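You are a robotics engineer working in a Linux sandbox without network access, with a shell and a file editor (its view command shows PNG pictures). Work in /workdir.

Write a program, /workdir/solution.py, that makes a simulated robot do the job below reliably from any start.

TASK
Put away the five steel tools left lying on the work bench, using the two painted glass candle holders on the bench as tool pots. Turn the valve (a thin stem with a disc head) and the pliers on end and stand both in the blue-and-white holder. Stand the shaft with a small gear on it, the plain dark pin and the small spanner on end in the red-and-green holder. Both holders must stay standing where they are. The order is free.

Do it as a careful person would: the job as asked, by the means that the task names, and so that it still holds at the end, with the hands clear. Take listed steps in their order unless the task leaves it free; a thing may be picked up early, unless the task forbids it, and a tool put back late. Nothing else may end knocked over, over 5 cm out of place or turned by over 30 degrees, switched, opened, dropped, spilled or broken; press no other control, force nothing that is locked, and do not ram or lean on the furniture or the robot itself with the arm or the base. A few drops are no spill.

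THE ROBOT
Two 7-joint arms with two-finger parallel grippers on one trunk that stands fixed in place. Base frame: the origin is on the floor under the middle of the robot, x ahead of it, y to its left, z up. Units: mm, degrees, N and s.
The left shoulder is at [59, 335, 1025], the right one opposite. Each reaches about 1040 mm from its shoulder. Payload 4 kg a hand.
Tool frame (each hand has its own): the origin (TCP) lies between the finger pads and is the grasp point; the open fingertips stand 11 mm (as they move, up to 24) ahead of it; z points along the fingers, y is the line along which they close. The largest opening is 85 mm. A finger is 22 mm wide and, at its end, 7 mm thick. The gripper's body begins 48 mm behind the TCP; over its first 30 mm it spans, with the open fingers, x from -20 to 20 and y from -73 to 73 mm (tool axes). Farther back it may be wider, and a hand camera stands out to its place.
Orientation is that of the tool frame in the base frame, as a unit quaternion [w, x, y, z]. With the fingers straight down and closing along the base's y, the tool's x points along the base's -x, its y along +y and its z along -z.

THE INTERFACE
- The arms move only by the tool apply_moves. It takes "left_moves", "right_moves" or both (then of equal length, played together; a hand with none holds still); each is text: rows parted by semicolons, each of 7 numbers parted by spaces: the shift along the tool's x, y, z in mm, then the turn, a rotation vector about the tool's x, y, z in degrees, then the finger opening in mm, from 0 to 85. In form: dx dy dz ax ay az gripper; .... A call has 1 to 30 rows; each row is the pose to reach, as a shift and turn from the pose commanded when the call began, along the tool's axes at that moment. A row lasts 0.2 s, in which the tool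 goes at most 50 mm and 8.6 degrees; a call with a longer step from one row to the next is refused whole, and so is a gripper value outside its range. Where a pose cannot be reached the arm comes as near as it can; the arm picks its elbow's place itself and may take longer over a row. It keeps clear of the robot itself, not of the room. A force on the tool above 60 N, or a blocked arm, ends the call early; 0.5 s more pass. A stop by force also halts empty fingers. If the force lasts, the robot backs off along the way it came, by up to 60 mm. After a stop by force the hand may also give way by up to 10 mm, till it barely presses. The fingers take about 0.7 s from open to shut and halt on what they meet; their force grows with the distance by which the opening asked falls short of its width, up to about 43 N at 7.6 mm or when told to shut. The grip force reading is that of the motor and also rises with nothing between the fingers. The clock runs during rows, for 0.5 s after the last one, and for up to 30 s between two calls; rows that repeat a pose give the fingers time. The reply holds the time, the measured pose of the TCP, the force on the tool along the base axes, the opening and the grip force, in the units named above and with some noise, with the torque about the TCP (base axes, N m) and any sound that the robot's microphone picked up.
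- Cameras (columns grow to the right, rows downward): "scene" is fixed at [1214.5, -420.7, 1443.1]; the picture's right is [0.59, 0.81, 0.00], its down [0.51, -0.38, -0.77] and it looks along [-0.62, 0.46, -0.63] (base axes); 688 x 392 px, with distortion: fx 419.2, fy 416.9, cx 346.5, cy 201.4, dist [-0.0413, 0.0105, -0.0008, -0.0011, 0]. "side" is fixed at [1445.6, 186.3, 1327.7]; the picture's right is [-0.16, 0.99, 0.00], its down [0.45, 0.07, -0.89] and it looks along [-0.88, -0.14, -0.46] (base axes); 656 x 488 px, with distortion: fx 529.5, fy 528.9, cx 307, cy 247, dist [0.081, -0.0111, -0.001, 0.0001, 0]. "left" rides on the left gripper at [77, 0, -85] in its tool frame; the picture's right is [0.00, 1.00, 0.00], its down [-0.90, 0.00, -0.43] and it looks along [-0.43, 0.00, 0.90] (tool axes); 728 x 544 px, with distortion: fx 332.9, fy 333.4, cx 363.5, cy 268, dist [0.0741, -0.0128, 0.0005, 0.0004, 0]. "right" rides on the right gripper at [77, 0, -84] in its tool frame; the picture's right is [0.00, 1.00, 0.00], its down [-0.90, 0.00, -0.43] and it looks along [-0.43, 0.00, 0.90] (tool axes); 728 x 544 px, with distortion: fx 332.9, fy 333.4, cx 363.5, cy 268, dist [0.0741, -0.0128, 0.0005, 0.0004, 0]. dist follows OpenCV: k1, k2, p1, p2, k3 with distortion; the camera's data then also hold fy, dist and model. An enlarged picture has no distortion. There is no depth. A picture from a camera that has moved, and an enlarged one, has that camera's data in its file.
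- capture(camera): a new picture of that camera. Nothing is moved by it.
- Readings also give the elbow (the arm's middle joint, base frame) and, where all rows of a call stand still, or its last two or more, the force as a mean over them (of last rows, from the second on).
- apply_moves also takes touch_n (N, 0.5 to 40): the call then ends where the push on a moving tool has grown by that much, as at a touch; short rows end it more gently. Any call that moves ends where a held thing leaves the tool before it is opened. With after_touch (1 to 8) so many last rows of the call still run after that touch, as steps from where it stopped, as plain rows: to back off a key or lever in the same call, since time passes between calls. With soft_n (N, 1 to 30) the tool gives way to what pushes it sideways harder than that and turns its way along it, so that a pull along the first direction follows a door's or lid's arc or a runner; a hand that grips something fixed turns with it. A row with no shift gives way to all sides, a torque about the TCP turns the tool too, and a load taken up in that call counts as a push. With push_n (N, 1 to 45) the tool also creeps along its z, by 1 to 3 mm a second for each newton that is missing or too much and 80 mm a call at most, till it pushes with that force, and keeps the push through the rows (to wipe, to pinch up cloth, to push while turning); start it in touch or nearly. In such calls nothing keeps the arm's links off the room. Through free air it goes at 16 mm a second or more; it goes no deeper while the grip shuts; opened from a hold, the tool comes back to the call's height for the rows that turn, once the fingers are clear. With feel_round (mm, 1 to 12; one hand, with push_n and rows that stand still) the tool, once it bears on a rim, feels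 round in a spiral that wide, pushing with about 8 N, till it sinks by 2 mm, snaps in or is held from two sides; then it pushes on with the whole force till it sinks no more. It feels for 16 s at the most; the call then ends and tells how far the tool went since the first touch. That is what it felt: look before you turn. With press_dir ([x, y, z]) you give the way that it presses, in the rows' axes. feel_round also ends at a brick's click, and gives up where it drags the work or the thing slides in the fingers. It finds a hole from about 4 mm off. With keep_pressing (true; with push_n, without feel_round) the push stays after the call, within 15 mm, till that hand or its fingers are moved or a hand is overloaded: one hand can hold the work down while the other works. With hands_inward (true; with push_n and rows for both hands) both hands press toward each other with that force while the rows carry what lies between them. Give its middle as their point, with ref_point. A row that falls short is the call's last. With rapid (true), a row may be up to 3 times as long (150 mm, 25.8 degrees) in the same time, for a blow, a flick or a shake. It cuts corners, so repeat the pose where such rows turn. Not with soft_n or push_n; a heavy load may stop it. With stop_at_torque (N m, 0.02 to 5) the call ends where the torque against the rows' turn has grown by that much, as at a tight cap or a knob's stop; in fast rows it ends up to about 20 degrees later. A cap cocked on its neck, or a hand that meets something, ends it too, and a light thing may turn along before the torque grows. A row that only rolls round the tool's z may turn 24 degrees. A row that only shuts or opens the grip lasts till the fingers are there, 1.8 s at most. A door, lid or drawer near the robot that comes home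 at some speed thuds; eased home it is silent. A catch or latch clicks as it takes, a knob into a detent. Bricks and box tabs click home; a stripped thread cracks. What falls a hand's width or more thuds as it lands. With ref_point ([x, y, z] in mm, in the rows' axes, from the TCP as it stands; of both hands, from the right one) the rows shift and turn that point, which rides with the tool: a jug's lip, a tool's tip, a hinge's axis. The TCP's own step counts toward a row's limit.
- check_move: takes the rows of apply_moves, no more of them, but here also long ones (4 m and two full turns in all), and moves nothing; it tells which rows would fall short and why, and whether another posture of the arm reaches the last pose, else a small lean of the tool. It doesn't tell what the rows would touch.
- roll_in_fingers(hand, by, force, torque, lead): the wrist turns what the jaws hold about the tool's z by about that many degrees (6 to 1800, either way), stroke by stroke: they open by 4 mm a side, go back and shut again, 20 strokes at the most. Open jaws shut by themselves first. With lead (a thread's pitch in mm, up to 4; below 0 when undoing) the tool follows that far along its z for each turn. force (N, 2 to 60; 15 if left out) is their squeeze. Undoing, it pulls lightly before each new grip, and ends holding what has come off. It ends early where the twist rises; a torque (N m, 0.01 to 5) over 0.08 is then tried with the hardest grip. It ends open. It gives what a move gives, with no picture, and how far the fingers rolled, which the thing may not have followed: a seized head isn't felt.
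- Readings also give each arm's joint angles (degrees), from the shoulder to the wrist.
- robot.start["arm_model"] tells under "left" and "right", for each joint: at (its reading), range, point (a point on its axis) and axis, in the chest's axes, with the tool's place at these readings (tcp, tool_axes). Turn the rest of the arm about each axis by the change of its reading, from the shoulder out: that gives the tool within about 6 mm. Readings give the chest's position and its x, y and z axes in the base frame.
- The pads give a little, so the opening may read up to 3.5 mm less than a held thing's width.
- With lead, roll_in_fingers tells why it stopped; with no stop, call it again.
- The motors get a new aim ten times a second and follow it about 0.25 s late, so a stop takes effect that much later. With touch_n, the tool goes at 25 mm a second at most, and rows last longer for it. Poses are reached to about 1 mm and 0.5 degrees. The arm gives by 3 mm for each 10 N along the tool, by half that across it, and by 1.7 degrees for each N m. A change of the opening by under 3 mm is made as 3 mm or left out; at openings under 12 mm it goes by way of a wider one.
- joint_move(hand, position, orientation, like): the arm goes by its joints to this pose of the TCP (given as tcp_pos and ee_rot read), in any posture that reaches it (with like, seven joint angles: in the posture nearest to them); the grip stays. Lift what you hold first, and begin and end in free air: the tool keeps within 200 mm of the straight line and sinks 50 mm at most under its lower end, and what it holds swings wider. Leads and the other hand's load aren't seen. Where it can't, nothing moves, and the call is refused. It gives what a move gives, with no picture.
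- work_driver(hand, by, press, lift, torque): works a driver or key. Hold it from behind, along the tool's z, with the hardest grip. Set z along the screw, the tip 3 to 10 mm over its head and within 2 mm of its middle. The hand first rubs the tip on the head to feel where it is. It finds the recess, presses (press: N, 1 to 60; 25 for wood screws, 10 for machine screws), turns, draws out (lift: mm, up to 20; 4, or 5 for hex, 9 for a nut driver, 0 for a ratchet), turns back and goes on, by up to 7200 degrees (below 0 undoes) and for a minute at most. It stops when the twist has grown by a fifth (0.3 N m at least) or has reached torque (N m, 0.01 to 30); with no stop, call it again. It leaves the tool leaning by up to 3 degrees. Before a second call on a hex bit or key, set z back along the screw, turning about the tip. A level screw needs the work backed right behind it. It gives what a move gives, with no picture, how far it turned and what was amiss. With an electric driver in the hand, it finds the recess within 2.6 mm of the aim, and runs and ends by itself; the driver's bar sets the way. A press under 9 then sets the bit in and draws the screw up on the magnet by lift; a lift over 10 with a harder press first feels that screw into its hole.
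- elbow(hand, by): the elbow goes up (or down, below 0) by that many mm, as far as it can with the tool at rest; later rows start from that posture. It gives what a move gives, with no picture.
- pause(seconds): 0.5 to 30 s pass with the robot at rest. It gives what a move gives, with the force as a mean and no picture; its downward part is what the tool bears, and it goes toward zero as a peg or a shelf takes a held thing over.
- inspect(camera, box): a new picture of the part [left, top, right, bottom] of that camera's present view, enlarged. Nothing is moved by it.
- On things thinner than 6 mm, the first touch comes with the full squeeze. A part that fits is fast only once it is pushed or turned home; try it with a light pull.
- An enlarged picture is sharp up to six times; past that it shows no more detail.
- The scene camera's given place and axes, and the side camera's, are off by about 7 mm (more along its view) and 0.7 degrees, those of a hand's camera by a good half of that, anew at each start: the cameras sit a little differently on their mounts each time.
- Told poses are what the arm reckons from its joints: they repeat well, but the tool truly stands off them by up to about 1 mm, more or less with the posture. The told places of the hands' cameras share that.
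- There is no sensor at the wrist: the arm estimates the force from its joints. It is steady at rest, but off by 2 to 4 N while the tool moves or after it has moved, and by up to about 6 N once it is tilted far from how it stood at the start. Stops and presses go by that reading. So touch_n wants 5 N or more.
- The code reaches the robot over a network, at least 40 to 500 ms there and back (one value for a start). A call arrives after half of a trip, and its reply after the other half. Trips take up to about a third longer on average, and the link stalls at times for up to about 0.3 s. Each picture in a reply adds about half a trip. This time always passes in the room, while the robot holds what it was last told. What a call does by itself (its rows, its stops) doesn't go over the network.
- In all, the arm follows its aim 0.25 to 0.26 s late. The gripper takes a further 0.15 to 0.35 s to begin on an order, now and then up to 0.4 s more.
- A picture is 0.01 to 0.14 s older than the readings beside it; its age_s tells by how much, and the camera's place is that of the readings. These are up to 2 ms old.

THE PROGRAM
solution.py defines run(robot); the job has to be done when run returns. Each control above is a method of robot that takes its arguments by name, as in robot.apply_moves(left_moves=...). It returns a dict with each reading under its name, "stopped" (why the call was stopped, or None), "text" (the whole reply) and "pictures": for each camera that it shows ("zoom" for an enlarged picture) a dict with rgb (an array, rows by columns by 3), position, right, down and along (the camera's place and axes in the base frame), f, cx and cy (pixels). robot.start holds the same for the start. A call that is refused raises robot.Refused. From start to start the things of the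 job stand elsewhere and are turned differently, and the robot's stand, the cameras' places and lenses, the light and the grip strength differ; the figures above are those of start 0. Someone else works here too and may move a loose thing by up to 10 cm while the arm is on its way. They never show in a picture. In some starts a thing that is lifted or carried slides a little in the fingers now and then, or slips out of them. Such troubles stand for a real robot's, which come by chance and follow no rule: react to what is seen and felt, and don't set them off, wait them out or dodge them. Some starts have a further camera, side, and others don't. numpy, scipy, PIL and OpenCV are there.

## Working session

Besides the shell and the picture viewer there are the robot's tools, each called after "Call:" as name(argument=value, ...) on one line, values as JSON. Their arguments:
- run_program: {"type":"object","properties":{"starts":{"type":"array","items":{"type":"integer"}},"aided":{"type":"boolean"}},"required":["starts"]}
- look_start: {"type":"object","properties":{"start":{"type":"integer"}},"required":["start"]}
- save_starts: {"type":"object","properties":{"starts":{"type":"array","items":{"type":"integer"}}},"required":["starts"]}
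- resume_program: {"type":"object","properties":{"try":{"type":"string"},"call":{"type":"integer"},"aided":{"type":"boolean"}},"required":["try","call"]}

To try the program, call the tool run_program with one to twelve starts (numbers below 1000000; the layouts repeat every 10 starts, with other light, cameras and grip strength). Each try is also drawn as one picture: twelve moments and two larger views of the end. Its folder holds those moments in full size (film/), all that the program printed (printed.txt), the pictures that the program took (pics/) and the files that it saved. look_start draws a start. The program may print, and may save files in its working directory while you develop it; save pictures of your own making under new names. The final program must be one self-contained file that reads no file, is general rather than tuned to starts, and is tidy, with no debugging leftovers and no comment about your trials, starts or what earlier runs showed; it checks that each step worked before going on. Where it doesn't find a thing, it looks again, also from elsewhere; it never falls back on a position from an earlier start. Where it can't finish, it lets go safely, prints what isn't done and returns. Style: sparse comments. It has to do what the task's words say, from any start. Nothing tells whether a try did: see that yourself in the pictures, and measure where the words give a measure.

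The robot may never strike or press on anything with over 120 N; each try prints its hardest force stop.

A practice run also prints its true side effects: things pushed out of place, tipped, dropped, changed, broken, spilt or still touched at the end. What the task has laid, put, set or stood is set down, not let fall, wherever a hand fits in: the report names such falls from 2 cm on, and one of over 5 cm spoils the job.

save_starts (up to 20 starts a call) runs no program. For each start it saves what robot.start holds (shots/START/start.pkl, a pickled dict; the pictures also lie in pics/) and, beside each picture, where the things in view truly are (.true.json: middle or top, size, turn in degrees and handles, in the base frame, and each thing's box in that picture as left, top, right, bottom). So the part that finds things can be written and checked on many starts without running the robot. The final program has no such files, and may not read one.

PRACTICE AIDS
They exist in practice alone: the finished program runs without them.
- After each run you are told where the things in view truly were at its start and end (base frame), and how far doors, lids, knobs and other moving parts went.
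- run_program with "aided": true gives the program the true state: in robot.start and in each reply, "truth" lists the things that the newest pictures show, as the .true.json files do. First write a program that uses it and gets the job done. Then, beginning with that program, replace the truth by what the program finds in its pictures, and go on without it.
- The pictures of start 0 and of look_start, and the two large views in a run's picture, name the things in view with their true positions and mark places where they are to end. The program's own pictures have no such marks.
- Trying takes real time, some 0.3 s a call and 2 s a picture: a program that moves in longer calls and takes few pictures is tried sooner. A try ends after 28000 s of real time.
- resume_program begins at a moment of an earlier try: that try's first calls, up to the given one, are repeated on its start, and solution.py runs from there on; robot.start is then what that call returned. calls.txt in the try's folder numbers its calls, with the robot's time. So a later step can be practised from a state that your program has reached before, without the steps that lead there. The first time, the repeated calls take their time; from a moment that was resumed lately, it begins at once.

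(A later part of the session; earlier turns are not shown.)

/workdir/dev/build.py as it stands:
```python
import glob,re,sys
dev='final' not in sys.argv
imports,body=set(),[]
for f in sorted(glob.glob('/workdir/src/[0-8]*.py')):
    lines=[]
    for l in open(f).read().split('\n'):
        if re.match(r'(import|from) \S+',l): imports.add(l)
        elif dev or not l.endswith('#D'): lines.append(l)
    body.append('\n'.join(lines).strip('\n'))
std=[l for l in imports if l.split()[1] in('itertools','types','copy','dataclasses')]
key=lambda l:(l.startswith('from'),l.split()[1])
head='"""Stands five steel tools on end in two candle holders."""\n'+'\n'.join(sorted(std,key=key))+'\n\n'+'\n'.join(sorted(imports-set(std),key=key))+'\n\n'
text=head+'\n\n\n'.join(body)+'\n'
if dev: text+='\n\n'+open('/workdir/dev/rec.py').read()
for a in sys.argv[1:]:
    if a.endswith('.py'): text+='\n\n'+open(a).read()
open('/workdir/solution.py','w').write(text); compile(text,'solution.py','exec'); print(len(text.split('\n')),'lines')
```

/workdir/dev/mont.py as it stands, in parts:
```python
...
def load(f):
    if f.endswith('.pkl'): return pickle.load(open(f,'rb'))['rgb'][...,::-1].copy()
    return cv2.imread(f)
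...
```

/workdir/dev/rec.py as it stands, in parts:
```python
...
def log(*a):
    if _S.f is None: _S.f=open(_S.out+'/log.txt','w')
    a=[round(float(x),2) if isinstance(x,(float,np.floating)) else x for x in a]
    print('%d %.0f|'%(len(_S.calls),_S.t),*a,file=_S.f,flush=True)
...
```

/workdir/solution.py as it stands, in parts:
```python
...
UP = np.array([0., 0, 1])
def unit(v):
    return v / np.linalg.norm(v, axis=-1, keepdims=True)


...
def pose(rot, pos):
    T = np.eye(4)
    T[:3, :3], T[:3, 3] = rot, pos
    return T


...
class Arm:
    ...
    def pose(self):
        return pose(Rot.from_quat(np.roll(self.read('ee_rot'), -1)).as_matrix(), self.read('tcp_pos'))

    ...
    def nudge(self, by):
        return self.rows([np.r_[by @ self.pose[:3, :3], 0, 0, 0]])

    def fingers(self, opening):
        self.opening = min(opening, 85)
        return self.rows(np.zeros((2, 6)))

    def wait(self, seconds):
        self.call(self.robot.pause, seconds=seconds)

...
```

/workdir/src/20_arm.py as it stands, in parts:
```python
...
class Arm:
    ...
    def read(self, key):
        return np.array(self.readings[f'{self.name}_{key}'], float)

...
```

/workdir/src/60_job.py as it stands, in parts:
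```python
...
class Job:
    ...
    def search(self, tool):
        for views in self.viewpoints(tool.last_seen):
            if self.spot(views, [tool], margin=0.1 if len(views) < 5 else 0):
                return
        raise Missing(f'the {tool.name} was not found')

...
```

Call:
run_program(starts=[102,107,108,100,103,104,109,101], aided=true)

```text
start 102: the program ran to its end; ended at 398 s after 208 calls; force stops 0; side effects: none; picture: runs/011_start102/film.png
truly, at the start (base frame, mm): engine valve middle [722.0, 104.0, 810.0], turned 32.0 degrees; candle holder top [633.0, -45.0, 806.0], turned -123.0 degrees; pinion shaft middle [614.0, 250.0, 812.0], turned -90.0 degrees; candle holder top [733.0, -266.0, 806.0], turned -125.0 degrees; steel drift pin middle [683.0, -350.0, 805.0], turned -90.0 degrees; old spanner middle [621.0, -250.0, 802.0], turned -90.0 degrees; pair of pliers middle [652.0, 373.0, 804.0], turned -90.0 degrees; painted candle holder middle [633.0, -45.0, 837.0], turned -60.0 degrees; painted candle holder middle [733.0, -266.0, 837.0], turned -55.0 degrees; pliers handle middle [638.0, 365.0, 805.0], turned to -0.0 degrees (shut 0.0, open 28.0); corded bracelet middle [850.0, -190.0, 808.0], turned -90.0 degrees; leather strap middle [815.0, -400.0, 802.0], turned -92.0 degrees
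truly, at the end (base frame, mm): engine valve middle [626.0, -46.0, 860.0], turned -171.0 degrees; candle holder top [633.0, -47.0, 806.0], turned -121.0 degrees; pinion shaft middle [713.0, -268.0, 862.0], turned 93.0 degrees; candle holder top [733.0, -266.0, 806.0], turned -125.0 degrees; steel drift pin middle [749.0, -246.0, 853.0], turned 136.0 degrees; old spanner middle [755.0, -282.0, 855.0], turned 56.0 degrees; pair of pliers middle [658.0, -57.0, 884.0], turned 75.0 degrees; painted candle holder middle [733.0, -266.0, 837.0], turned -55.0 degrees; pliers handle middle [660.0, -49.0, 898.0], turned to 0.1 degrees (shut 0.0, open 28.0)
truly, parts that move: pliers handle turns from 0 (shut) to 28 (open) degrees: -0 at the start, -0 to 0.1 on the way, 0.1 at the end; press lever turns from 0 (shut) to 63 (open) degrees: -0 at the start, -0 to -0 on the way, -0 at the end; burnishing wheel turns from 0 (shut) to 360 (open) degrees: -0 at the start, -0 to -0 on the way, -0 at the end; burnisher switch turns from 0 (shut) to 60 (open) degrees: 0 at the start, 0 to 0 on the way, 0 at the end; press ram slides from 0 (shut) to 30 (open) mm: 0 at the start, 0 to 0 on the way, 0 at the end; brown fob key ring turns from -120 (shut) to 120 (open) degrees: -0.1 at the start, -0.1 to -0.1 on the way, -0.1 at the end; brown fob rivet slides from 0 (shut) to 3 (open) mm: 0 at the start, 0 to 0 on the way, 0 at the end; teal fob key ring turns from -120 (shut) to 120 (open) degrees: -0.1 at the start, -0.1 to -0.1 on the way, -0.1 at the end

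start 107: the program ran to its end; ended at 546 s after 258 calls; force stops 0; side effects: none; picture: runs/011_start107/film.png
truly, at the start (base frame, mm): engine valve middle [722.0, 54.0, 810.0], turned 32.0 degrees; candle holder top [721.0, -152.0, 806.0], turned -88.0 degrees; pinion shaft middle [614.0, 200.0, 812.0], turned -90.0 degrees; candle holder top [750.0, -298.0, 806.0], turned 32.0 degrees; steel drift pin middle [683.0, -400.0, 805.0], turned -90.0 degrees; old spanner middle [621.0, -300.0, 802.0], turned -90.0 degrees; pair of pliers middle [652.0, 323.0, 804.0], turned -90.0 degrees; painted candle holder middle [721.0, -152.0, 837.0], turned -26.0 degrees; painted candle holder middle [750.0, -298.0, 837.0], turned 102.0 degrees; pliers handle middle [638.0, 315.0, 805.0], turned to -0.0 degrees (shut 0.0, open 28.0)
truly, at the end (base frame, mm): engine valve middle [713.0, -150.0, 860.0], turned -173.0 degrees; candle holder top [721.0, -152.0, 806.0], turned -88.0 degrees; pinion shaft middle [742.0, -300.0, 851.0], turned -148.0 degrees; candle holder top [745.0, -294.0, 806.0], turned 22.0 degrees; steel drift pin middle [739.0, -282.0, 845.0], turned 79.0 degrees; old spanner middle [759.0, -304.0, 851.0], turned 60.0 degrees; pair of pliers middle [746.0, -162.0, 884.0], turned 75.0 degrees; painted candle holder middle [745.0, -294.0, 837.0], turned 92.0 degrees; pliers handle middle [748.0, -154.0, 898.0], turned to 0.1 degrees (shut 0.0, open 28.0); painted candle holder middle [721.0, -152.0, 837.0], turned -26.0 degrees
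truly, parts that move: pliers handle turns from 0 (shut) to 28 (open) degrees: -0 at the start, -0 to 0.1 on the way, 0.1 at the end; tag drawer slides from 0 (shut) to 320 (open) mm: 0 at the start, 0 to 0 on the way, 0 at the end; press lever turns from 0 (shut) to 63 (open) degrees: -0 at the start, -0 to -0 on the way, -0 at the end; burnishing wheel turns from 0 (shut) to 360 (open) degrees: -0 at the start, -0 to -0 on the way, -0 at the end; press ram slides from 0 (shut) to 30 (open) mm: 0 at the start, 0 to 0 on the way, 0 at the end; brown fob key ring turns from -120 (shut) to 120 (open) degrees: -0.1 at the start, -0.1 to -0.1 on the way, -0.1 at the end; brown fob rivet slides from 0 (shut) to 3 (open) mm: 0 at the start, 0 to 0 on the way, 0 at the end; teal fob key ring turns from -120 (shut) to 120 (open) degrees: -0.1 at the start, -0.1 to -0.1 on the way, -0.1 at the end

start 108: the program ran to its end; ended at 474 s after 217 calls; force stops 0; side effects: none; picture: runs/011_start108/film.png
truly, at the start (base frame, mm): engine valve middle [772.0, 104.0, 810.0], turned 32.0 degrees; candle holder top [687.0, -41.0, 806.0], turned -112.0 degrees; pinion shaft middle [664.0, 250.0, 812.0], turned -90.0 degrees; candle holder top [793.0, -247.0, 806.0], turned 108.0 degrees; steel drift pin middle [733.0, -350.0, 805.0], turned -90.0 degrees; old spanner middle [671.0, -250.0, 802.0], turned -90.0 degrees; pair of pliers middle [702.0, 373.0, 804.0], turned -90.0 degrees; painted candle holder middle [687.0, -41.0, 837.0], turned -49.0 degrees
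truly, at the end (base frame, mm): engine valve middle [678.0, -41.0, 860.0], turned -172.0 degrees; candle holder top [687.0, -42.0, 806.0], turned -111.0 degrees; pinion shaft middle [772.0, -247.0, 862.0], turned 90.0 degrees; candle holder top [793.0, -247.0, 806.0], turned 108.0 degrees; steel drift pin middle [814.0, -261.0, 853.0], turned 66.0 degrees; old spanner middle [813.0, -229.0, 855.0], turned 136.0 degrees; pair of pliers middle [711.0, -53.0, 884.0], turned 75.0 degrees; painted candle holder middle [793.0, -247.0, 837.0], turned 178.0 degrees
truly, parts that move: pliers handle turns from 0 (shut) to 28 (open) degrees: -0 at the start, -0 to -0 on the way, 0 at the end; tag drawer slides from 0 (shut) to 320 (open) mm: 0 at the start, 0 to 0 on the way, 0 at the end; brown fob key ring turns from -120 (shut) to 120 (open) degrees: -0.1 at the start, -0.1 to -0.1 on the way, -0.1 at the end; press lever turns from 0 (shut) to 63 (open) degrees: -0 at the start, -0 to -0 on the way, -0 at the end; burnishing wheel turns from 0 (shut) to 360 (open) degrees: -0 at the start, -0 to -0 on the way, -0 at the end; burnisher switch turns from 0 (shut) to 60 (open) degrees: 0 at the start, 0 to 0 on the way, 0 at the end; brown fob rivet slides from 0 (shut) to 3 (open) mm: 0 at the start, 0 to 0 on the way, 0 at the end; teal fob key ring turns from -120 (shut) to 120 (open) degrees: -0.1 at the start, -0.1 to -0.1 on the way, -0.1 at the end

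start 100: the program ran to its end; ended at 370 s after 199 calls; force stops 0; side effects: none; picture: runs/011_start100/film.png
truly, at the start (base frame, mm): engine valve middle [822.0, 154.0, 810.0], turned 32.0 degrees; candle holder top [706.0, 33.0, 806.0], turned 123.0 degrees; pinion shaft middle [714.0, 300.0, 812.0], turned -90.0 degrees; candle holder top [834.0, -175.0, 806.0], turned -142.0 degrees; steel drift pin middle [783.0, -300.0, 805.0], turned -90.0 degrees; old spanner middle [721.0, -200.0, 802.0], turned -90.0 degrees; pair of pliers middle [752.0, 424.0, 804.0], turned -90.0 degrees; painted candle holder middle [706.0, 33.0, 837.0], turned -175.0 degrees; painted candle holder middle [834.0, -175.0, 837.0], turned -73.0 degrees
truly, at the end (base frame, mm): engine valve middle [699.0, 33.0, 860.0], turned -177.0 degrees; candle holder top [708.0, 33.0, 806.0], turned 120.0 degrees; pinion shaft middle [828.0, -176.0, 850.0], turned 80.0 degrees; candle holder top [834.0, -175.0, 806.0], turned -142.0 degrees; steel drift pin middle [856.0, -191.0, 853.0], turned 52.0 degrees; old spanner middle [854.0, -157.0, 855.0], turned 135.0 degrees; pair of pliers middle [734.0, 24.0, 884.0], turned 85.0 degrees
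truly, parts that move: pliers handle turns from 0 (shut) to 28 (open) degrees: -0 at the start, -0 to -0 on the way, 0 at the end; brown fob key ring turns from -120 (shut) to 120 (open) degrees: -0.1 at the start, -0.1 to -0.1 on the way, -0.1 at the end; brown fob rivet slides from 0 (shut) to 3 (open) mm: 0 at the start, 0 to 0 on the way, 0 at the end; tag drawer slides from 0 (shut) to 320 (open) mm: 0 at the start, 0 to 0 on the way, 0 at the end; burnisher switch turns from 0 (shut) to 60 (open) degrees: 0 at the start, 0 to 0 on the way, 0 at the end; burnishing wheel turns from 0 (shut) to 360 (open) degrees: -0 at the start, -0 to -0 on the way, -0 at the end; strap drawer slides from 0 (shut) to 320 (open) mm: 0 at the start, 0 to 0 on the way, 0 at the end; teal fob rivet slides from 0 (shut) to 3 (open) mm: 0 at the start, 0 to 0 on the way, 0 at the end

start 103: the program ran to its end; ended at 599 s after 282 calls; force stops 0; side effects: none; picture: runs/011_start103/film.png
truly, at the start (base frame, mm): engine valve middle [772.0, 154.0, 810.0], turned 32.0 degrees; candle holder top [642.0, 28.0, 806.0], turned -87.0 degrees; pinion shaft middle [664.0, 300.0, 812.0], turned -90.0 degrees; candle holder top [794.0, -161.0, 806.0], turned 53.0 degrees; steel drift pin middle [733.0, -300.0, 805.0], turned -90.0 degrees; old spanner middle [671.0, -200.0, 802.0], turned -90.0 degrees; pair of pliers middle [702.0, 423.0, 804.0], turned -90.0 degrees; painted candle holder middle [642.0, 28.0, 837.0], turned -25.0 degrees; pliers handle middle [688.0, 415.0, 805.0], turned to -0.0 degrees (shut 0.0, open 28.0); painted candle holder middle [794.0, -161.0, 837.0], turned 122.0 degrees
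truly, at the end (base frame, mm): engine valve middle [633.0, 30.0, 860.0], turned -172.0 degrees; candle holder top [642.0, 28.0, 806.0], turned -87.0 degrees; pinion shaft middle [774.0, -160.0, 862.0], turned 62.0 degrees; candle holder top [794.0, -161.0, 806.0], turned 53.0 degrees; steel drift pin middle [816.0, -171.0, 852.0], turned 47.0 degrees; old spanner middle [797.0, -163.0, 844.0], turned 126.0 degrees; pair of pliers middle [669.0, 25.0, 884.0], turned -106.0 degrees
truly, parts that move: pliers handle turns from 0 (shut) to 28 (open) degrees: -0 at the start, -0 to 0.3 on the way, 0.3 at the end; brown fob key ring turns from -120 (shut) to 120 (open) degrees: -0.1 at the start, -0.1 to -0.1 on the way, -0.1 at the end; brown fob rivet slides from 0 (shut) to 3 (open) mm: 0 at the start, 0 to 0 on the way, 0 at the end; burnisher switch turns from 0 (shut) to 60 (open) degrees: 0 at the start, 0 to 0 on the way, 0 at the end; press lever turns from 0 (shut) to 63 (open) degrees: -0 at the start, -0 to -0 on the way, -0 at the end; strap drawer slides from 0 (shut) to 320 (open) mm: 0 at the start, 0 to 0 on the way, 0 at the end; teal fob rivet slides from 0 (shut) to 3 (open) mm: 0 at the start, 0 to 0 on the way, 0 at the end; teal fob key ring turns from -120 (shut) to 120 (open) degrees: -0.1 at the start, -0.1 to -0.1 on the way, -0.1 at the end

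start 104: the program ran to its end; ended at 431 s after 199 calls; force stops 0; side effects: none; picture: runs/011_start104/film.png
truly, at the start (base frame, mm): engine valve middle [772.0, 104.0, 810.0], turned 32.0 degrees; candle holder top [634.0, -25.0, 806.0], turned 169.0 degrees; pinion shaft middle [664.0, 250.0, 812.0], turned -90.0 degrees; candle holder top [797.0, -91.0, 806.0], turned -87.0 degrees; steel drift pin middle [733.0, -350.0, 805.0], turned -90.0 degrees; old spanner middle [671.0, -250.0, 802.0], turned -90.0 degrees; pair of pliers middle [702.0, 373.0, 804.0], turned -90.0 degrees; painted candle holder middle [634.0, -25.0, 837.0], turned -129.0 degrees; pliers handle middle [688.0, 365.0, 805.0], turned to -0.0 degrees (shut 0.0, open 28.0)
truly, at the end (base frame, mm): engine valve middle [626.0, -25.0, 860.0], turned -172.0 degrees; candle holder top [635.0, -26.0, 806.0], turned 169.0 degrees; pinion shaft middle [777.0, -94.0, 862.0], turned 94.0 degrees; candle holder top [797.0, -91.0, 806.0], turned -87.0 degrees; steel drift pin middle [821.0, -100.0, 853.0], turned 68.0 degrees; old spanner middle [819.0, -75.0, 855.0], turned 135.0 degrees; pair of pliers middle [659.0, -36.0, 884.0], turned 75.0 degrees
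truly, parts that move: pliers handle turns from 0 (shut) to 28 (open) degrees: -0 at the start, -0 to -0 on the way, 0 at the end; tag drawer slides from 0 (shut) to 320 (open) mm: 0 at the start, 0 to 0 on the way, 0 at the end; brown fob key ring turns from -120 (shut) to 120 (open) degrees: -0.1 at the start, -0.1 to -0.1 on the way, -0.1 at the end; press lever turns from 0 (shut) to 63 (open) degrees: -0 at the start, -0 to -0 on the way, -0 at the end; burnishing wheel turns from 0 (shut) to 360 (open) degrees: -0 at the start, -0 to -0 on the way, -0 at the end; burnisher switch turns from 0 (shut) to 60 (open) degrees: 0 at the start, 0 to 0 on the way, 0 at the end; teal fob key ring turns from -120 (shut) to 120 (open) degrees: -0.1 at the start, -0.1 to -0.1 on the way, -0.1 at the end; teal fob rivet slides from 0 (shut) to 3 (open) mm: 0 at the start, 0 to 0 on the way, 0 at the end

start 109: the program ran to its end; ended at 742 s after 332 calls; force stops 0; side effects: none; picture: runs/011_start109/film.png
truly, at the start (base frame, mm): engine valve middle [772.0, 154.0, 810.0], turned 32.0 degrees; candle holder top [658.0, 59.0, 806.0], turned 27.0 degrees; pinion shaft middle [664.0, 300.0, 812.0], turned -90.0 degrees; candle holder top [781.0, -92.0, 806.0], turned 146.0 degrees; steel drift pin middle [733.0, -300.0, 805.0], turned -90.0 degrees; old spanner middle [671.0, -200.0, 802.0], turned -90.0 degrees; pair of pliers middle [702.0, 423.0, 804.0], turned -90.0 degrees; painted candle holder middle [658.0, 59.0, 837.0], turned 89.0 degrees; pliers handle middle [688.0, 415.0, 805.0], turned to -0.0 degrees (shut 0.0, open 28.0)
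truly, at the end (base frame, mm): engine valve middle [650.0, 60.0, 860.0], turned -56.0 degrees; candle holder top [658.0, 59.0, 806.0], turned 27.0 degrees; pinion shaft middle [758.0, -92.0, 862.0], turned 105.0 degrees; candle holder top [778.0, -92.0, 806.0], turned 150.0 degrees; steel drift pin middle [799.0, -105.0, 853.0], turned 54.0 degrees; old spanner middle [780.0, -93.0, 844.0], turned -67.0 degrees; pair of pliers middle [684.0, 53.0, 884.0], turned 85.0 degrees; pliers handle middle [685.0, 62.0, 898.0], turned to 0.1 degrees (shut 0.0, open 28.0)
truly, parts that move: pliers handle turns from 0 (shut) to 28 (open) degrees: -0 at the start, -0 to 0.1 on the way, 0.1 at the end; brown fob key ring turns from -120 (shut) to 120 (open) degrees: -0.1 at the start, -0.1 to -0.1 on the way, -0.1 at the end; burnisher switch turns from 0 (shut) to 60 (open) degrees: 0 at the start, 0 to 0 on the way, 0 at the end; press lever turns from 0 (shut) to 63 (open) degrees: -0 at the start, -0 to -0 on the way, -0 at the end; strap drawer slides from 0 (shut) to 320 (open) mm: 0 at the start, 0 to 0 on the way, 0 at the end; teal fob key ring turns from -120 (shut) to 120 (open) degrees: -0.1 at the start, -0.1 to -0.1 on the way, -0.1 at the end; brown fob rivet slides from 0 (shut) to 3 (open) mm: 0 at the start, 0 to 0 on the way, 0 at the end; teal fob rivet slides from 0 (shut) to 3 (open) mm: 0 at the start, 0 to 0 on the way, 0 at the end
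The spanner is not in its holder: the spanner was not found.

start 101: the program ran to its end; ended at 434 s after 214 calls; force stops 0; side effects: none; picture: runs/011_start101/film.png
truly, at the start (base frame, mm): engine valve middle [822.0, 104.0, 810.0], turned 32.0 degrees; candle holder top [773.0, -92.0, 806.0], turned -179.0 degrees; pinion shaft middle [714.0, 250.0, 812.0], turned -90.0 degrees; candle holder top [846.0, -234.0, 806.0], turned -128.0 degrees; steel drift pin middle [783.0, -350.0, 805.0], turned -90.0 degrees; old spanner middle [721.0, -250.0, 802.0], turned -90.0 degrees; pair of pliers middle [752.0, 374.0, 804.0], turned -90.0 degrees
truly, at the end (base frame, mm): engine valve middle [766.0, -91.0, 860.0], turned -173.0 degrees; candle holder top [775.0, -92.0, 806.0], turned -179.0 degrees; pinion shaft middle [826.0, -236.0, 862.0], turned 60.0 degrees; candle holder top [846.0, -234.0, 806.0], turned -128.0 degrees; steel drift pin middle [867.0, -246.0, 852.0], turned -155.0 degrees; old spanner middle [866.0, -216.0, 855.0], turned 133.0 degrees; pair of pliers middle [799.0, -102.0, 884.0], turned 75.0 degrees
truly, parts that move: pliers handle turns from 0 (shut) to 28 (open) degrees: -0 at the start, -0 to 0.4 on the way, 0.3 at the end; tag drawer slides from 0 (shut) to 320 (open) mm: 0 at the start, 0 to 0 on the way, 0 at the end; press lever turns from 0 (shut) to 63 (open) degrees: -0 at the start, -0 to -0 on the way, -0 at the end; burnisher switch turns from 0 (shut) to 60 (open) degrees: 0 at the start, 0 to 0 on the way, 0 at the end; burnishing wheel turns from 0 (shut) to 360 (open) degrees: -0 at the start, -0 to -0 on the way, -0 at the end; brown fob key ring turns from -120 (shut)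 to 120 (open) degrees: -0.1 at the start, -0.1 to -0.1 on the way, -0.1 at the end; brown fob rivet slides from 0 (shut) to 3 (open) mm: 0 at the start, 0 to 0 on the way, 0 at the end; strap drawer slides from 0 (shut) to 320 (open) mm: 0 at the start, 0 to 0 on the way, 0 at the end
```

```bash
cd /workdir && python3 dev/sm.py 011 | sed 's/{[0-9]* [0-9]*| holder lost 0}//g'
```

```text
011_start100   
  18 spanner r q.94(2>1) q.91(2>2) f-0.1 S.99 7 
  54 pin right q.97(2>1) q.99(2>1) f0.6 S.0 7/10 
  90 shaft lef q.0(1>1) q.98(1>2) f-1.7 S.97 7/6/42 
  126 valve lef q.99(2>2) q.98(3>3) f-3.2 S.93 180 
  160 pliers le q.85(5>16) q.89(16>16) f-8.9 S.89 180/3 | 199 370| END real 382 cpu 34
011_start101   
  18 spanner r q.94(1>1) q.89(2>1) f0.9 S.97 7 
  54 pin right [66 the pin is not where it was] 
  70 pin right q.96(2>1) q.0(1>1) f1.0 S.99 7/11 
  105 shaft lef q.99(1>0) q.97(1>0) f-0.1 S.95 7/11/9 
  141 valve lef q.98(2>1) q.98(1>1) f0.5 S.0 180 
  174 pliers le q.93(4>4) q.86(4>4) f-2.1 S.85 180/2 | 214 434| END real 429 cpu 38
011_start102   
  18 spanner r q.97(2>1) q.93(2>2) f-0.1 S.96 7 
  56 pin right q.98(2>1) q.99(1>0) f0.7 S.98 7/10 
  94 shaft rig {100 208| NO POST} q.99(2>1) q.98(1>1) f0.8 S.99 7/10/8 
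  134 valve lef q.98(2>1) q.99(2>1) f-0.8 S.0 180 
  168 pliers le q.89(5>5) q.88(4>4) f-1.1 S.82 180/3 | 208 398| END real 403 cpu 37
011_start103   
  18 spanner r q.93(2>3) q.95(3>3) f4.2 S.93 42 
  53 pin right SLIP[ 689.4 -300.8  870.1] [68 the pin slipped] 
  73 pin right q.97(3>3) q.0(3>3) f-0.4 S.82 42/12 
  106 shaft lef [117 the gear shaft is not where it was] 
  119 shaft rig [131 the gear shaft is not where it was] 
  148 shaft rig {151 370| NO POST} q.99(8>2) q.94(2>2) f0.6 S.97 42/12/7 
  191 valve lef q.98(2>2) q.99(2>2) f-2.7 S.99 180 
  226 pliers le SLIP[657.5 351.3 937.6] [240 the pliers slipped] 
  244 pliers le q.97(2>2) q.88(2>2) f2.0 S.87 180/4 | 282 599| END real 668 cpu 108
011_start104   
  18 spanner r q.93(1>2) q.96(2>2) f3.1 S.91 7 
  54 pin right q.97(1>3) q.99(2>2) f2.7 S.93 7/10 
  90 shaft lef q.98(1>2) q.98(1>2) f-0.0 S.96 7/10/7 
  126 valve lef q.98(1>2) q.98(2>2) f-1.2 S.99 180 
  160 pliers le q.93(3>5) q.92(5>4) f-1.1 S.86 180/3 | 199 431| END real 421 cpu 33
011_start107   
  18 spanner r q.95(1>2) q.93(1>2) f-1.5 S.98 42 
  55 pin right q.99(1>1) q.99(1>1) f0.9 S.53 42/41 
  93 shaft rig SLIP[561.8 200.3 871.4] [111 the gear shaft slipped] 
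  116 shaft rig {120 281| NO POST} SLIP[541.5 234.6 866.8] [129 the gear shaft slipped] 
  134 shaft lef q.0(2>2) q.97(3>3) f27.4 q.0(1>2) q.98(2>2) f-1.9 S.74 27/38/41 
  183 valve lef q.96(4>1) q.97(1>2) f-1.0 S.0 180 
  218 pliers le q.95(4>4) q.88(4>4) f-0.8 S.88 180/4 | 258 546| END real 646 cpu 115
011_start108   
  18 spanner r q.93(2>1) q.93(1>0) f1.3 S.92 8 
  54 pin right [66 the pin is not where it was] 
  70 pin right q.96(1>1) q.99(1>0) f0.5 S.99 8/9 
  103 shaft rig {110 263| NO POST} q.0(0>1) q.98(1>1) f-0.1 S.98 8/9/9 
  144 valve lef q.97(2>2) q.97(2>2) f-1.0 S.0 180 
  178 pliers le q.88(4>4) q.87(4>4) f-1.1 S.8 180/4 | 217 473| END real 450 cpu 38
011_start109   
  18 spanner r q.89(1>1) q.95(1>2) SLIP[784.3 -89.4 935 ] [45 the spanner slipped] [90 the spanner was not found] 
  90 pin right q.99(1>1) q.0(2>2) f1.4 S.81 10 
  127 shaft lef q.99(1>0) q.96(1>1) f0.5 S.95 10/0 
  164 valve lef SLIP[717.7 236.4 973.2] [181 the valve slipped] 
  185 valve lef [194 the valve is not where it was] 
  196 valve lef [200 the valve is not where it was] 
  201 valve lef [209 the valve is not where it was] 
  211 RELAY [213 the valve is not where it was] 
  214 pliers le q.97(4>4) q.93(2>3) f-0.5 S.86 2 [290 the spanner was not found] 
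  290 valve lef q.97(2>1) q.98(1>1) f-0.8 S.99 180/2 | 332 742| END real 785 cpu 89
```

```bash
cd /workdir && awk -F' ' '$1>=178 && $1<=215' runs/011_start109/log.txt | grep -v "| held\|| travel\|| post" | cut -c1-190; awk -F' ' '$1>=290 && $1<=306' runs/011_start109/log.txt | grep -v "| held\|| travel\|| post" | cut -c1-190; cat dev/pics.py; ls runs/011_start109/pics | awk -F_ '$1>=178 && $1<=215' | grep png | tr '\n' ' '
```

```text
178 411| grip 6.0 6 29.8 [1.  0.4 0.9] [ 0.1  0.4 -0.1]
181 416| STOP joint_move stopped (left hand): the held thing left the tool; the commanded pose is now the measured one
181 416| SOUND heard: thud
181 416| SLIP 0.0 [717.7 236.4 973.2] stopped (left hand): the held thing left the tool; the commanded pose is now the measured one
181 416| TROUBLE the valve slipped
185 420| spot valve 0.67 [746.1 360.1 810.1] 130.9 err[-0.9 -0.9  0.1] tilt 82/8
185 420| PLAN valve left (-1, 32, 6, 45, 1, 0, 0) 1.5 0.7
189 429| spot valve 0.6 [749.  358.8 810.1] 129.7 err[ 2.  -2.2  0.1] tilt 82/8
192 440| touch 800.22 stopped in row 19 (left hand): the force on the tool changed by as much as was asked; the commanded pose now lies on the row's line, as far along as the tool got [0.1 1
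194 441| spot valve 0.48 [757.9 348.3 810.1] -48.9 err[ 10.9 -12.7   0.1] tilt 82/8
194 441| TROUBLE the valve is not where it was
196 446| PLAN valve left (-1, 32, 6, 7, -1, -14, -6) 11.3 1.9
200 453| spot valve 0.73 [746.9 360.7 810.1] 129.5 err[-0.1 -0.3  0.1] tilt 82/8
200 453| TROUBLE the valve is not where it was
201 455| PLAN valve left (-1, 32, 6, 35, 1, 0, 0) 1.2 0.8
204 460| spot valve 0.76 [747.5 360.6 810.1] 129.8 err[ 0.5 -0.4  0.1] tilt 82/8
207 471| touch 800.33 stopped in row 19 (left hand): the force on the tool changed by as much as was asked; the commanded pose now lies on the row's line, as far along as the tool got [0.1 0
209 472| spot valve 0.52 [757.8 347.9 810.1] -49.2 err[ 10.8 -13.1   0.1] tilt 82/8
209 472| TROUBLE the valve is not where it was
211 477| RELAY valve left (1, -22, 6, 15, 1, 0, 0)
213 480| spot valve 0.64 [746.7 361.8 810.1] 129.8 err[-0.3  0.8  0.1] tilt 82/8
213 480| TROUBLE the valve is not where it was
214 482| PLAN pliers left (1, -43, 19.4, 25, 1, 0, 0) 0.0 1.6
290 657| TROUBLE the spanner was not found
290 657| PLAN valve left (-1, 32, 6, 25, 1, 0, 0) 1.4 1.0
296 673| spot valve 0.74 [747.3 360.9 810.1] 129.9 err[ 0.3 -0.1  0.1] tilt 82/8
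299 684| touch 800.16 stopped in row 18 (left hand): the force on the tool changed by as much as was asked; the commanded pose now lies on the row's line, as far along as the tool got [-1.1 
301 685| spot valve 0.62 [747.2 361.2 810.1] 129.5 err[0.2 0.2 0.1] tilt 82/8
303 688| grip 6.0 6 29.5 [-0.7 -0.4  1.1] [0.3 0.2 0.1]
"""pics.py run first last [cols width]: montage of the pictures taken in those calls"""
import sys,pickle,numpy as np,cv2
d=sys.argv[1]; start,calls=pickle.load(open(d+'/calls.pkl','rb'))
idx=[]
for a in sys.argv[2].split(','):
    lo,_,hi=a.partition('-'); idx+=range(int(lo),int(hi or lo)+1)
cols=int(sys.argv[3]) if len(sys.argv)>3 else 3; w=int(sys.argv[4]) if len(sys.argv)>4 else 520
ims=[]
for i in idx:
    n,k,r=calls[i-1]
    if isinstance(r,dict) and n in('capture','inspect'):
        for c,p in r['pictures'].items():
            im=cv2.resize(p['rgb'][...,::-1],(w,w*3//4),interpolation=cv2.INTER_AREA); cv2.putText(im,f"{i} {n} {k['camera']}",(5,18),0,0.6,(0,255,255),2); ims.append(im)
while len(ims)%cols: ims.append(ims[0]*0)
cv2.imwrite('/tmp/m.png',np.vstack([np.hstack(ims[i:i+cols]) for i in range(0,len(ims),cols)]))
181_left.png 182_zoom.png 184_left.png 185_zoom.png 191_left.png 192_zoom.png 197_left.png 198_zoom.png 206_left.png 211_left.png 
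```

```bash
cd /workdir && python3 dev/pics.py runs/011_start109 189,194,204,209 2 600
```

```text
(no output)
```

View /tmp/m.png

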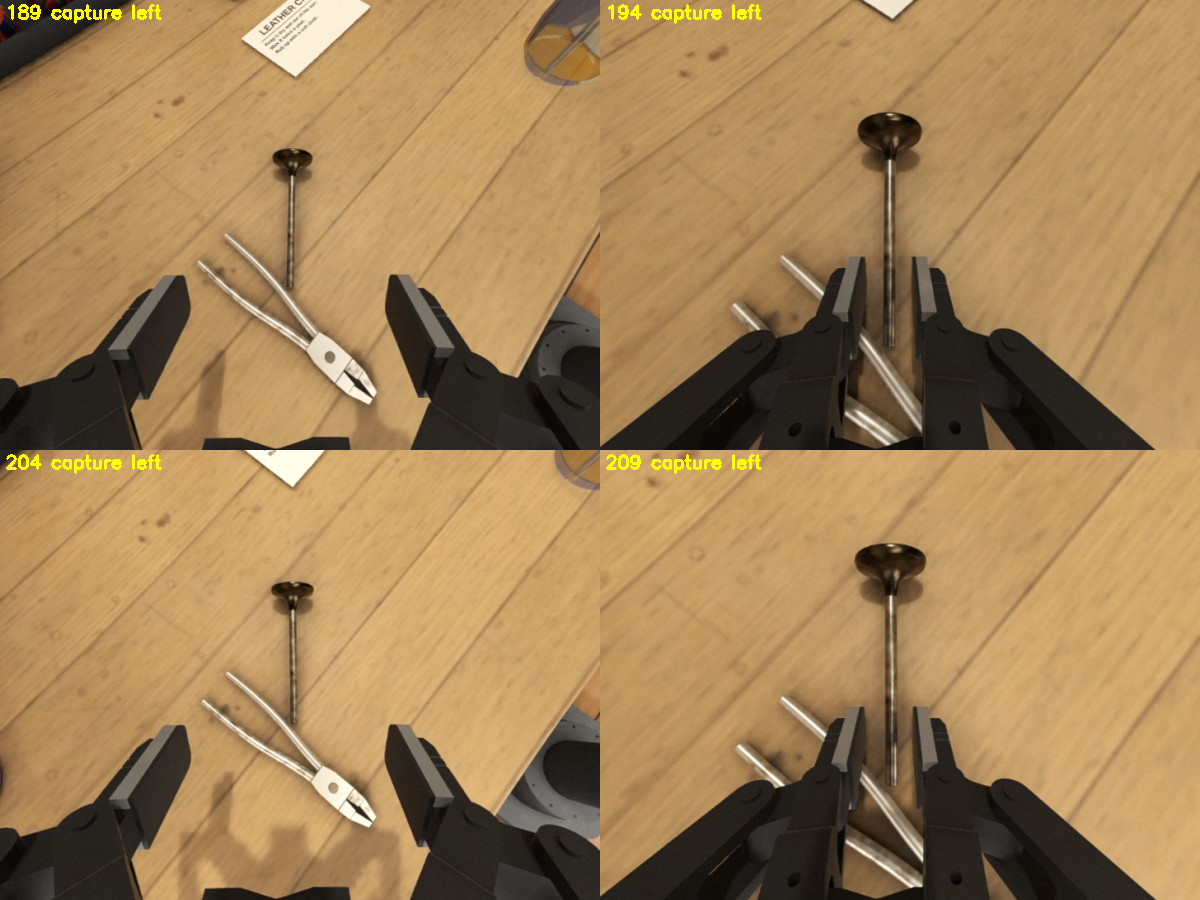

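```bash
cd /workdir && cat > dev/dn.py <<'EOF'
"""dn.py 011: for each release: truth of tool relative to the holder just before release and after"""
import sys,glob,pickle,re,numpy as np
np.set_printoptions(suppress=True,precision=1,linewidth=200)
N={'spanner':'old spanner','pin':'steel drift pin','shaft':'pinion shaft','valve':'engine valve','pliers':'pair of pliers'}
for d in sorted(glob.glob('/workdir/runs/%s_start*'%sys.argv[1])):
    L=open(d+'/log.txt').read().split('\n'); start,calls=pickle.load(open(d+'/calls.pkl','rb'))
    for i,l in enumerate(L):
        if '| PLAN' in l: name=l.split('PLAN ')[1].split(' (')[0].split()[-2]; ch=l.split(' (')[1].split(')')[0]
        if '| place' in l: pl=l
        if '| floor' in l: fl=l
        if '| holder' in l and 'err' in l: herr=re.search(r'err\[[^\]]*\]',l).group(0)
        if '| down' in l and name in sys.argv[2:]:
            c=int(l.split()[0]); tr=calls[c-1][2].get('truth',[])+calls[c-2][2].get('truth',[])
            t=[x for x in tr if x['name']==N[name]]; h=[x for x in tr if x['name']=='candle holder' and (x['size'][0]==48)==(name in('valve','pliers'))]
            st=next((x for x in L[i:i+12] if '| stood' in x),'')
            rel=np.array(t[0]['centre'])-h[0]['top'] if t and h else None
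            print(d[-3:],name,ch[:13],'lean',re.search(r'lean (\S+) dir (\S+)',pl).groups(),'f',fl.split('floor ')[1].split(']')[0]+']','h',herr,'| r %.1f z %.0f tilt %s'%(np.hypot(*rel[:2]),rel[2],t[0].get('tilt')) if rel is not None else '', '->',re.findall(r'tilt (\S+)/',st)[:1])
EOF
python3 dev/dn.py 011 spanner; python3 dev/dn.py 011 pin; python3 dev/dn.py 011 shaft
```

```text
100 spanner 1, -33, 23.6, lean ('6.5', '45.0') f -0.1 [ 2.9 -1.9 -0.7] h err[-0.2  1.2] | r 26.2 z 49 tilt 6 -> ['7']
101 spanner 1, -33, 23.6, lean ('6.5', '45.0') f 0.9 [-0.2 -1.  -0.4] h err[-0.7  0. ] | r 25.5 z 49 tilt 6 -> ['7']
102 spanner 1, -33, 23.6, lean ('6.5', '-35.0') f -0.1 [-0.8 -1.   3.1] h err[-1.4  1.2] | r 25.2 z 49 tilt 6 -> ['7']
103 spanner 1, -33, 23.6, lean ('6.5', '45.0') f 4.2 [ 2.9 -0.2  2.1] h err[1.2 3. ] | r 22.6 z 49 tilt 7 -> ['42']
104 spanner 1, -33, 23.6, lean ('6.5', '45.0') f 3.1 [0.5 0.  2.5] h err[ 0.9 -1.7] | r 25.6 z 49 tilt 6 -> ['7']
107 spanner 1, -33, 23.6, lean ('6.5', '-35.0') f -1.5 [-0.8 -0.7  1.5] h err[-1.7  0.3] | r 24.4 z 49 tilt 9 -> ['42']
108 spanner 1, -33, 23.6, lean ('6.5', '45.0') f 1.3 [ 1.4 -1.1 -0.6] h err[ 1.6 -0.1] | r 25.5 z 49 tilt 6 -> ['8']
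100 pin 1, -37, 9, 35 lean ('6.5', '-35.0') f 0.6 [1.7 0.2 1.9] h err[0.6 0.7] | r 21.6 z 47 tilt 7 -> ['10']
101 pin 1, -37, 9, 45 lean ('6.5', '-35.0') f 1.0 [ 1.6 -0.6  1.3] h err[ 0.4 -0.1] | r 22.5 z 47 tilt 9 -> ['11']
102 pin 1, -37, 9, 35 lean ('6.5', '45.0') f 0.7 [-0.7 -0.8  2.2] h err[-0.9 -0.1] | r 22.6 z 47 tilt 6 -> ['10']
103 pin 1, -37, 9, 45 lean ('6.5', '-35.0') f -0.4 [0.8 0.3 2.6] h err[ 1.  -0.4] | r 20.2 z 47 tilt 6 -> ['12']
104 pin 1, -37, 9, 35 lean ('6.5', '-25.0') f 2.7 [-0.7 -0.4  2.3] h err[ 0.3 -0.9] | r 24.2 z 47 tilt 6 -> ['10']
107 pin 1, -37, 9, 35 lean ('6.5', '55.0') f 0.9 [-2.1  2.4  2.2] h err[-0.5  1.8] | r 23.4 z 47 tilt 7 -> ['41']
108 pin -1, 37, 9, 35 lean ('7.0', '-35.0') f 0.5 [ 2.2 -2.8 -0.1] h err[-0.1  0.7] | r 22.5 z 47 tilt 7 -> ['9']
109 pin 1, -37, 9, 35 lean ('6.5', '-35.0') f 1.4 [-0.8 -1.2  0.4] h err[-1.2  0.2] | r 23.6 z 47 tilt 8 -> ['10']
100 shaft 1, -40, 9, 35 lean ('6.5', '-175.0') f -1.7 [-2.1 -1.4  1.8] h err[ 0.2 -0.2] | r 18.2 z 56 tilt 7 -> ['42']
101 shaft 1, -40, 9, 35 lean ('6.0', '-175.0') f -0.1 [ 0.  -1.8 -0.6] h err[ 1.6 -0.8] | r 17.0 z 56 tilt 6 -> ['9']
102 shaft 1, -40, 9, 35 lean ('6.0', '-175.0') f 0.8 [-0.4 -0.4  2.8] h err[-1.9  0.3] | r 17.1 z 56 tilt 5 -> ['8']
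103 shaft 1, -40, 9, 45 lean ('6.0', '175.0') f 0.6 [ 3.2 -0.7  2.9] h err[ 0.5 -0.1] | r 19.0 z 56 tilt 7 -> ['7']
104 shaft 1, -40, 9, 35 lean ('6.0', '-175.0') f -0.0 [-3.9  1.8  2.1] h err[ 1.5 -0.8] | r 18.2 z 56 tilt 6 -> ['7']
107 shaft 1, -40, 9, 35 lean ('6.0', '135.0') f -1.9 [1.4 1.6 1.5] h err[-1.4 -0.9] | r 10.0 z 56 tilt 8 -> ['41']
108 shaft 1, -40, 9, 35 lean ('6.0', '-175.0') f -0.1 [ 4.3 -1.8  1.2] h err[ 0.7 -1. ] | r 18.0 z 56 tilt 6 -> ['9']
109 shaft 1, -40, 9, 35 lean ('6.0', '-175.0') f 0.5 [-0.1  1.6  0.1] h err[ 0.  -0.1] | r 19.0 z 56 tilt 1 -> ['0']
```

```bash
cd /workdir && cat dev/tr.py; python3 dev/tr.py runs/011_start100 114 126 left | cut -c1-260; cat dev/e4.py | head -30
```

```text
import pickle,sys
d,lo,hi,h=sys.argv[1],int(sys.argv[2]),int(sys.argv[3]),sys.argv[4]
start,calls=pickle.load(open(d+'/calls.pkl','rb'))
last=None
for i in range(lo,hi+1):
    n,k,r=calls[i-1]
    if isinstance(r,str): print(i,n,r); continue
    if n in('capture','inspect'):
        t=[(t['name'][:9],[int(v) for v in t.get('centre',t.get('top'))],t.get('tilt')) for t in r.get('truth',[]) if t['name'] in('old spanner','steel drift pin','pinion shaft','candle holder','engine valve','pair of pliers')]
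        print(i,k['camera'],t)
    else: print(i,n,'%.1f'%r['time_s'],(r.get('stopped') or '')[:20],r.get(h+'_tcp_pos'),r.get(h+'_contact_force'),r.get(h+'_width'),[int(a) for a in r[h+'_joint angles']])
114 right [('engine va', [822, 154, 810], 82), ('candle ho', [706, 33, 806], None), ('pinion sh', [817, -178, 947], 7), ('candle ho', [834, -175, 806], None), ('steel dri', [854, -190, 852], 10), ('old spann', [854, -157, 855], 7), ('pair of p', [752, 424, 804
115 apply_moves 227.1  [795.8, -175.1, 994.2] [0.3, -1.1, -2.0] 9.2 [33, 62, -33, 48, 94, 47, 98]
116 apply_moves 230.5  [796.7, -175.0, 928.2] [1.0, -0.6, -1.3] 9.2 [33, 66, -30, 51, 100, 45, 88]
117 apply_moves 232.3  [793.6, -174.0, 916.7] [0.2, -0.9, -0.8] 9.2 [33, 67, -29, 53, 102, 45, 85]
118 apply_moves 235.3 stopped in row 12 (l [795.0, -174.9, 910.1] [-2.1, -1.4, 1.8] 9.2 [34, 67, -29, 52, 102, 44, 85]
119 left [('engine va', [822, 154, 810], 82), ('candle ho', [706, 33, 806], None), ('pinion sh', [816, -178, 862], 7), ('candle ho', [834, -175, 806], None), ('steel dri', [854, -190, 852], 10), ('old spann', [854, -157, 855], 7), ('pair of p', [752, 424, 804]
120 right [('engine va', [822, 154, 810], 82), ('candle ho', [706, 33, 806], None), ('pinion sh', [816, -178, 862], 7), ('candle ho', [834, -175, 806], None), ('steel dri', [854, -190, 852], 10), ('old spann', [854, -157, 855], 7), ('pair of p', [752, 424, 804
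121 apply_moves 237.3  [795.0, -174.9, 910.0] [-2.3, -1.0, 1.0] 17.9 [34, 67, -29, 52, 102, 44, 85]
122 apply_moves 239.6  [757.4, -168.9, 953.6] [4.2, 0.2, -2.6] 17.9 [33, 60, -29, 61, 101, 47, 83]
123 apply_moves 240.6  [758.0, -168.9, 1003.1] [0.4, -2.4, -2.8] 17.9 [34, 57, -31, 58, 95, 48, 90]
124 apply_moves 242.4  [757.9, -168.9, 1001.7] [0.2, -2.2, -2.2] 84.8 [34, 57, -31, 58, 95, 48, 90]
125 left [('engine va', [822, 154, 810], 82), ('candle ho', [706, 33, 806], None), ('pinion sh', [828, -176, 850], 42), ('candle ho', [834, -175, 806], None), ('steel dri', [856, -191, 853], 6), ('old spann', [854, -157, 855], 7), ('pair of p', [752, 424, 804]
126 right [('engine va', [822, 154, 810], 82), ('candle ho', [706, 33, 806], None), ('pinion sh', [828, -176, 850], 42), ('candle ho', [834, -175, 806], None), ('steel dri', [856, -191, 853], 6), ('old spann', [854, -157, 855], 7), ('pair of p', [752, 424, 804
import pickle
def run(robot):
    rd=dict(robot.start)
    arms=[Arm(robot,n,rd) for n in ('left','right')]
    out=[]
    def look(a,place,az,tilt,roll,snap=True):
        T=camera_at(np.array(place)*[1,a.side,1],az*a.side,tilt,roll*a.side)
        c,q,_=a.chain.postures([T],a.joints)[0]
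        a.swing(q,T); print(a.name,round(c,1),np.degrees(q).round(),rd['time_s'])
        if snap: out.append((a.name,robot.capture(camera=a.name)['pictures'][a.name]))
    for a in arms:
        look(a,(440,340,1150),-25,18,0)
        look(a,(690,270,1160),-20,14,-90)
        look(a,(560,300,1200),0,26,180)
    for a in arms:
        look(a,(660,70,1160),-25,22,180)
        look(a,(500,400,1200),0,25,180,False)
    pickle.dump((out,robot.start['truth']),open('survey.pkl','wb'))
```

```bash
cd /workdir && cp solution.py dev/sol_011.py && cat > dev/e5.py <<'EOF'
def run(robot):
    rd=dict(robot.start)
    a=Arm(robot,'left',rd)
    def show(tag):
        r=robot.inspect(camera='side' if 0 else 'right',box=[250,150,480,322])
        print(tag,a.pose[:3,3].round(1),a.width,[(t['name'][:7],t['centre'],t.get('tilt')) for t in r['truth'] if t['name'] in('old spanner','steel drift pin','pinion shaft')])
    show('before')
    a.fingers(18); show('open'); a.wait(1); show('wait')
    d=unit(0.5*UP-a.pose[:3,2])
    for i in range(4):
        a.nudge(8*d); show('back')
EOF
python3 dev/build.py dev/e5.py
```

```text
1508 lines
```

Call:
resume_program(try="011_start100", call=120, aided=true)

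```text
start 100: the program crashed; ended at 236 s after 0 calls; force stops 0; side effects: pinion shaft is still touched; picture: runs/012_start100/film.png
truly, at the start (base frame, mm): engine valve middle [822.0, 154.0, 810.0], turned 32.0 degrees; candle holder top [706.0, 33.0, 806.0], turned 123.0 degrees; pinion shaft middle [714.0, 300.0, 812.0], turned -90.0 degrees; candle holder top [834.0, -175.0, 806.0], turned -142.0 degrees; steel drift pin middle [783.0, -300.0, 805.0], turned -90.0 degrees; old spanner middle [721.0, -200.0, 802.0], turned -90.0 degrees; pair of pliers middle [752.0, 424.0, 804.0], turned -90.0 degrees; painted candle holder middle [706.0, 33.0, 837.0], turned -175.0 degrees; painted candle holder middle [834.0, -175.0, 837.0], turned -73.0 degrees
truly, at the end (base frame, mm): engine valve middle [822.0, 154.0, 810.0], turned 32.0 degrees; candle holder top [706.0, 33.0, 806.0], turned 123.0 degrees; pinion shaft middle [816.0, -178.0, 862.0], turned 80.0 degrees; candle holder top [834.0, -175.0, 806.0], turned -142.0 degrees; steel drift pin middle [854.0, -190.0, 852.0], turned 57.0 degrees; old spanner middle [854.0, -157.0, 855.0], turned 135.0 degrees; pair of pliers middle [752.0, 424.0, 804.0], turned -90.0 degrees; painted candle holder middle [834.0, -175.0, 837.0], turned -73.0 degrees; corded bracelet middle [950.0, -140.0, 808.0], turned -90.0 degrees; leather strap middle [915.0, -350.0, 802.0], turned -92.0 degrees; painted candle holder middle [706.0, 33.0, 837.0], turned -175.0 degrees; leather strap middle [970.0, -330.0, 802.0], turned -90.0 degrees; ribbon bracelet middle [1025.0, -50.0, 812.0], turned -90.0 degrees; leather key fob middle [950.0, 41.0, 803.0], turned -90.0 degrees; brown fob rivet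 middle [950.0, 55.0, 810.0], slid to 0.0 (shut 0.0, open 3.0); strap drawer middle [807.0, 0.0, 669.0], slid to 0.0 (shut 0.0, open 320.0)
truly, parts that move: pliers handle turns from 0 (shut) to 28 (open) degrees: -0 at the start, -0 to -0 on the way, -0 at the end; brown fob key ring turns from -120 (shut) to 120 (open) degrees: -0.1 at the start, -0.1 to -0.1 on the way, -0.1 at the end; brown fob rivet slides from 0 (shut) to 3 (open) mm: 0 at the start, 0 to 0 on the way, 0 at the end; tag drawer slides from 0 (shut) to 320 (open) mm: 0 at the start, 0 to 0 on the way, 0 at the end; burnisher switch turns from 0 (shut) to 60 (open) degrees: 0 at the start, 0 to 0 on the way, 0 at the end; tool drawer slides from 0 (shut) to 320 (open) mm: 0 at the start, 0 to 0 on the way, 0 at the end; strap drawer slides from 0 (shut) to 320 (open) mm: 0 at the start, 0 to 0 on the way, 0 at the end; teal fob rivet slides from 0 (shut) to 3 (open) mm: 0 at the start, 0 to 0 on the way, 0 at the end
Traceback (most recent call last):
  File "solution.py", line 1499, in run
    a=Arm(robot,'left',rd)
  File "solution.py", line 287, in __init__
    self.first = robot.start['pictures'][name]
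                 ~~~~~~~~~~~~~~~~~~~~~~~^^^^^^
KeyError: 'left'
```

```bash
cd /workdir && sed -i "s/^    a=Arm(robot,'left',rd)/    robot.start['pictures']=robot.capture(camera='left')['pictures']; a=Arm(robot,'left',rd)/" dev/e5.py && python3 - <<'EOF'
import pickle
s,c=pickle.load(open('/workdir/runs/011_start100/calls.pkl','rb'))
print(list(c[119][2].keys()))
for i in range(114,124): print(i+1,c[i][0],{k:(v[:60]+'...'+v[-50:] if isinstance(v,str) else v) for k,v in c[i][1].items()})
EOF
python3 dev/build.py dev/e5.py
```

```text
['stopped', 'text', '1.46 times; it has an f, cx and cy of its own', 'truth', 'pictures']
115 apply_moves {'left_moves': '-0.25 0.02 0.15 -0.37 0.09 -0.11 0.00...-0.25 0.02 0.15 -0.37 0.09 -0.11 0.00', 'touch_n': 12}
116 apply_moves {'left_moves': '4.14 -0.10 2.31 0.01 -0.01 0.01 0.00;8.27 -0.20 4.63 0.02 -0...8 0.11 0.00;57.91 -1.39 32.38 0.15 -0.08 0.12 0.00', 'touch_n': 8}
117 apply_moves {'left_moves': '1.91 -0.12 0.47 0.01 -0.00 0.00 0.00;3.82 -0.24 0.93 0.03 -0...02 0.01 0.00;11.45 -0.73 2.80 0.09 -0.03 0.01 0.00', 'touch_n': 8}
118 apply_moves {'left_moves': '0.80 -0.06 0.58 0.00 0.01 0.01 0.00;1.61 -0.13 1.16 0.00 0.0....07 0.06 0.00;10.45 -0.82 7.53 0.00 0.08 0.07 0.00', 'touch_n': 5}
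119 capture {'camera': 'left...left'}
120 inspect {'camera': 'right...right', 'box': [107, 14, 619, 396]}
121 apply_moves {'left_moves': '0.00 0.00 0.00 0.00 0.00 0.00 18.00;0.00 0.00 0.00 0.00 0.00....00 0.00 18.00;0.00 0.00 0.00 0.00 0.00 0.00 18.00'}
122 apply_moves {'left_moves': '-2.44 0.09 -6.68 0.02 0.01 0.01 18.00;-4.89 0.18 -13.37 0.04...0.09 18.00;-19.55 0.73 -53.48 0.16 0.07 0.11 18.00'}
123 apply_moves {'left_moves': '-21.67 0.78 -11.74 -0.13 -0.14 -0.15 18.00;-43.34 1.56 -23.4...5 18.00;-43.34 1.56 -23.49 -0.26 -0.29 -0.31 18.00'}
124 apply_moves {'left_moves': '0.00 0.00 0.00 0.00 0.00 0.00 85.00;0.00 0.00 0.00 0.00 0.00....00 0.00 85.00;0.00 0.00 0.00 0.00 0.00 0.00 85.00'}
1508 lines
```

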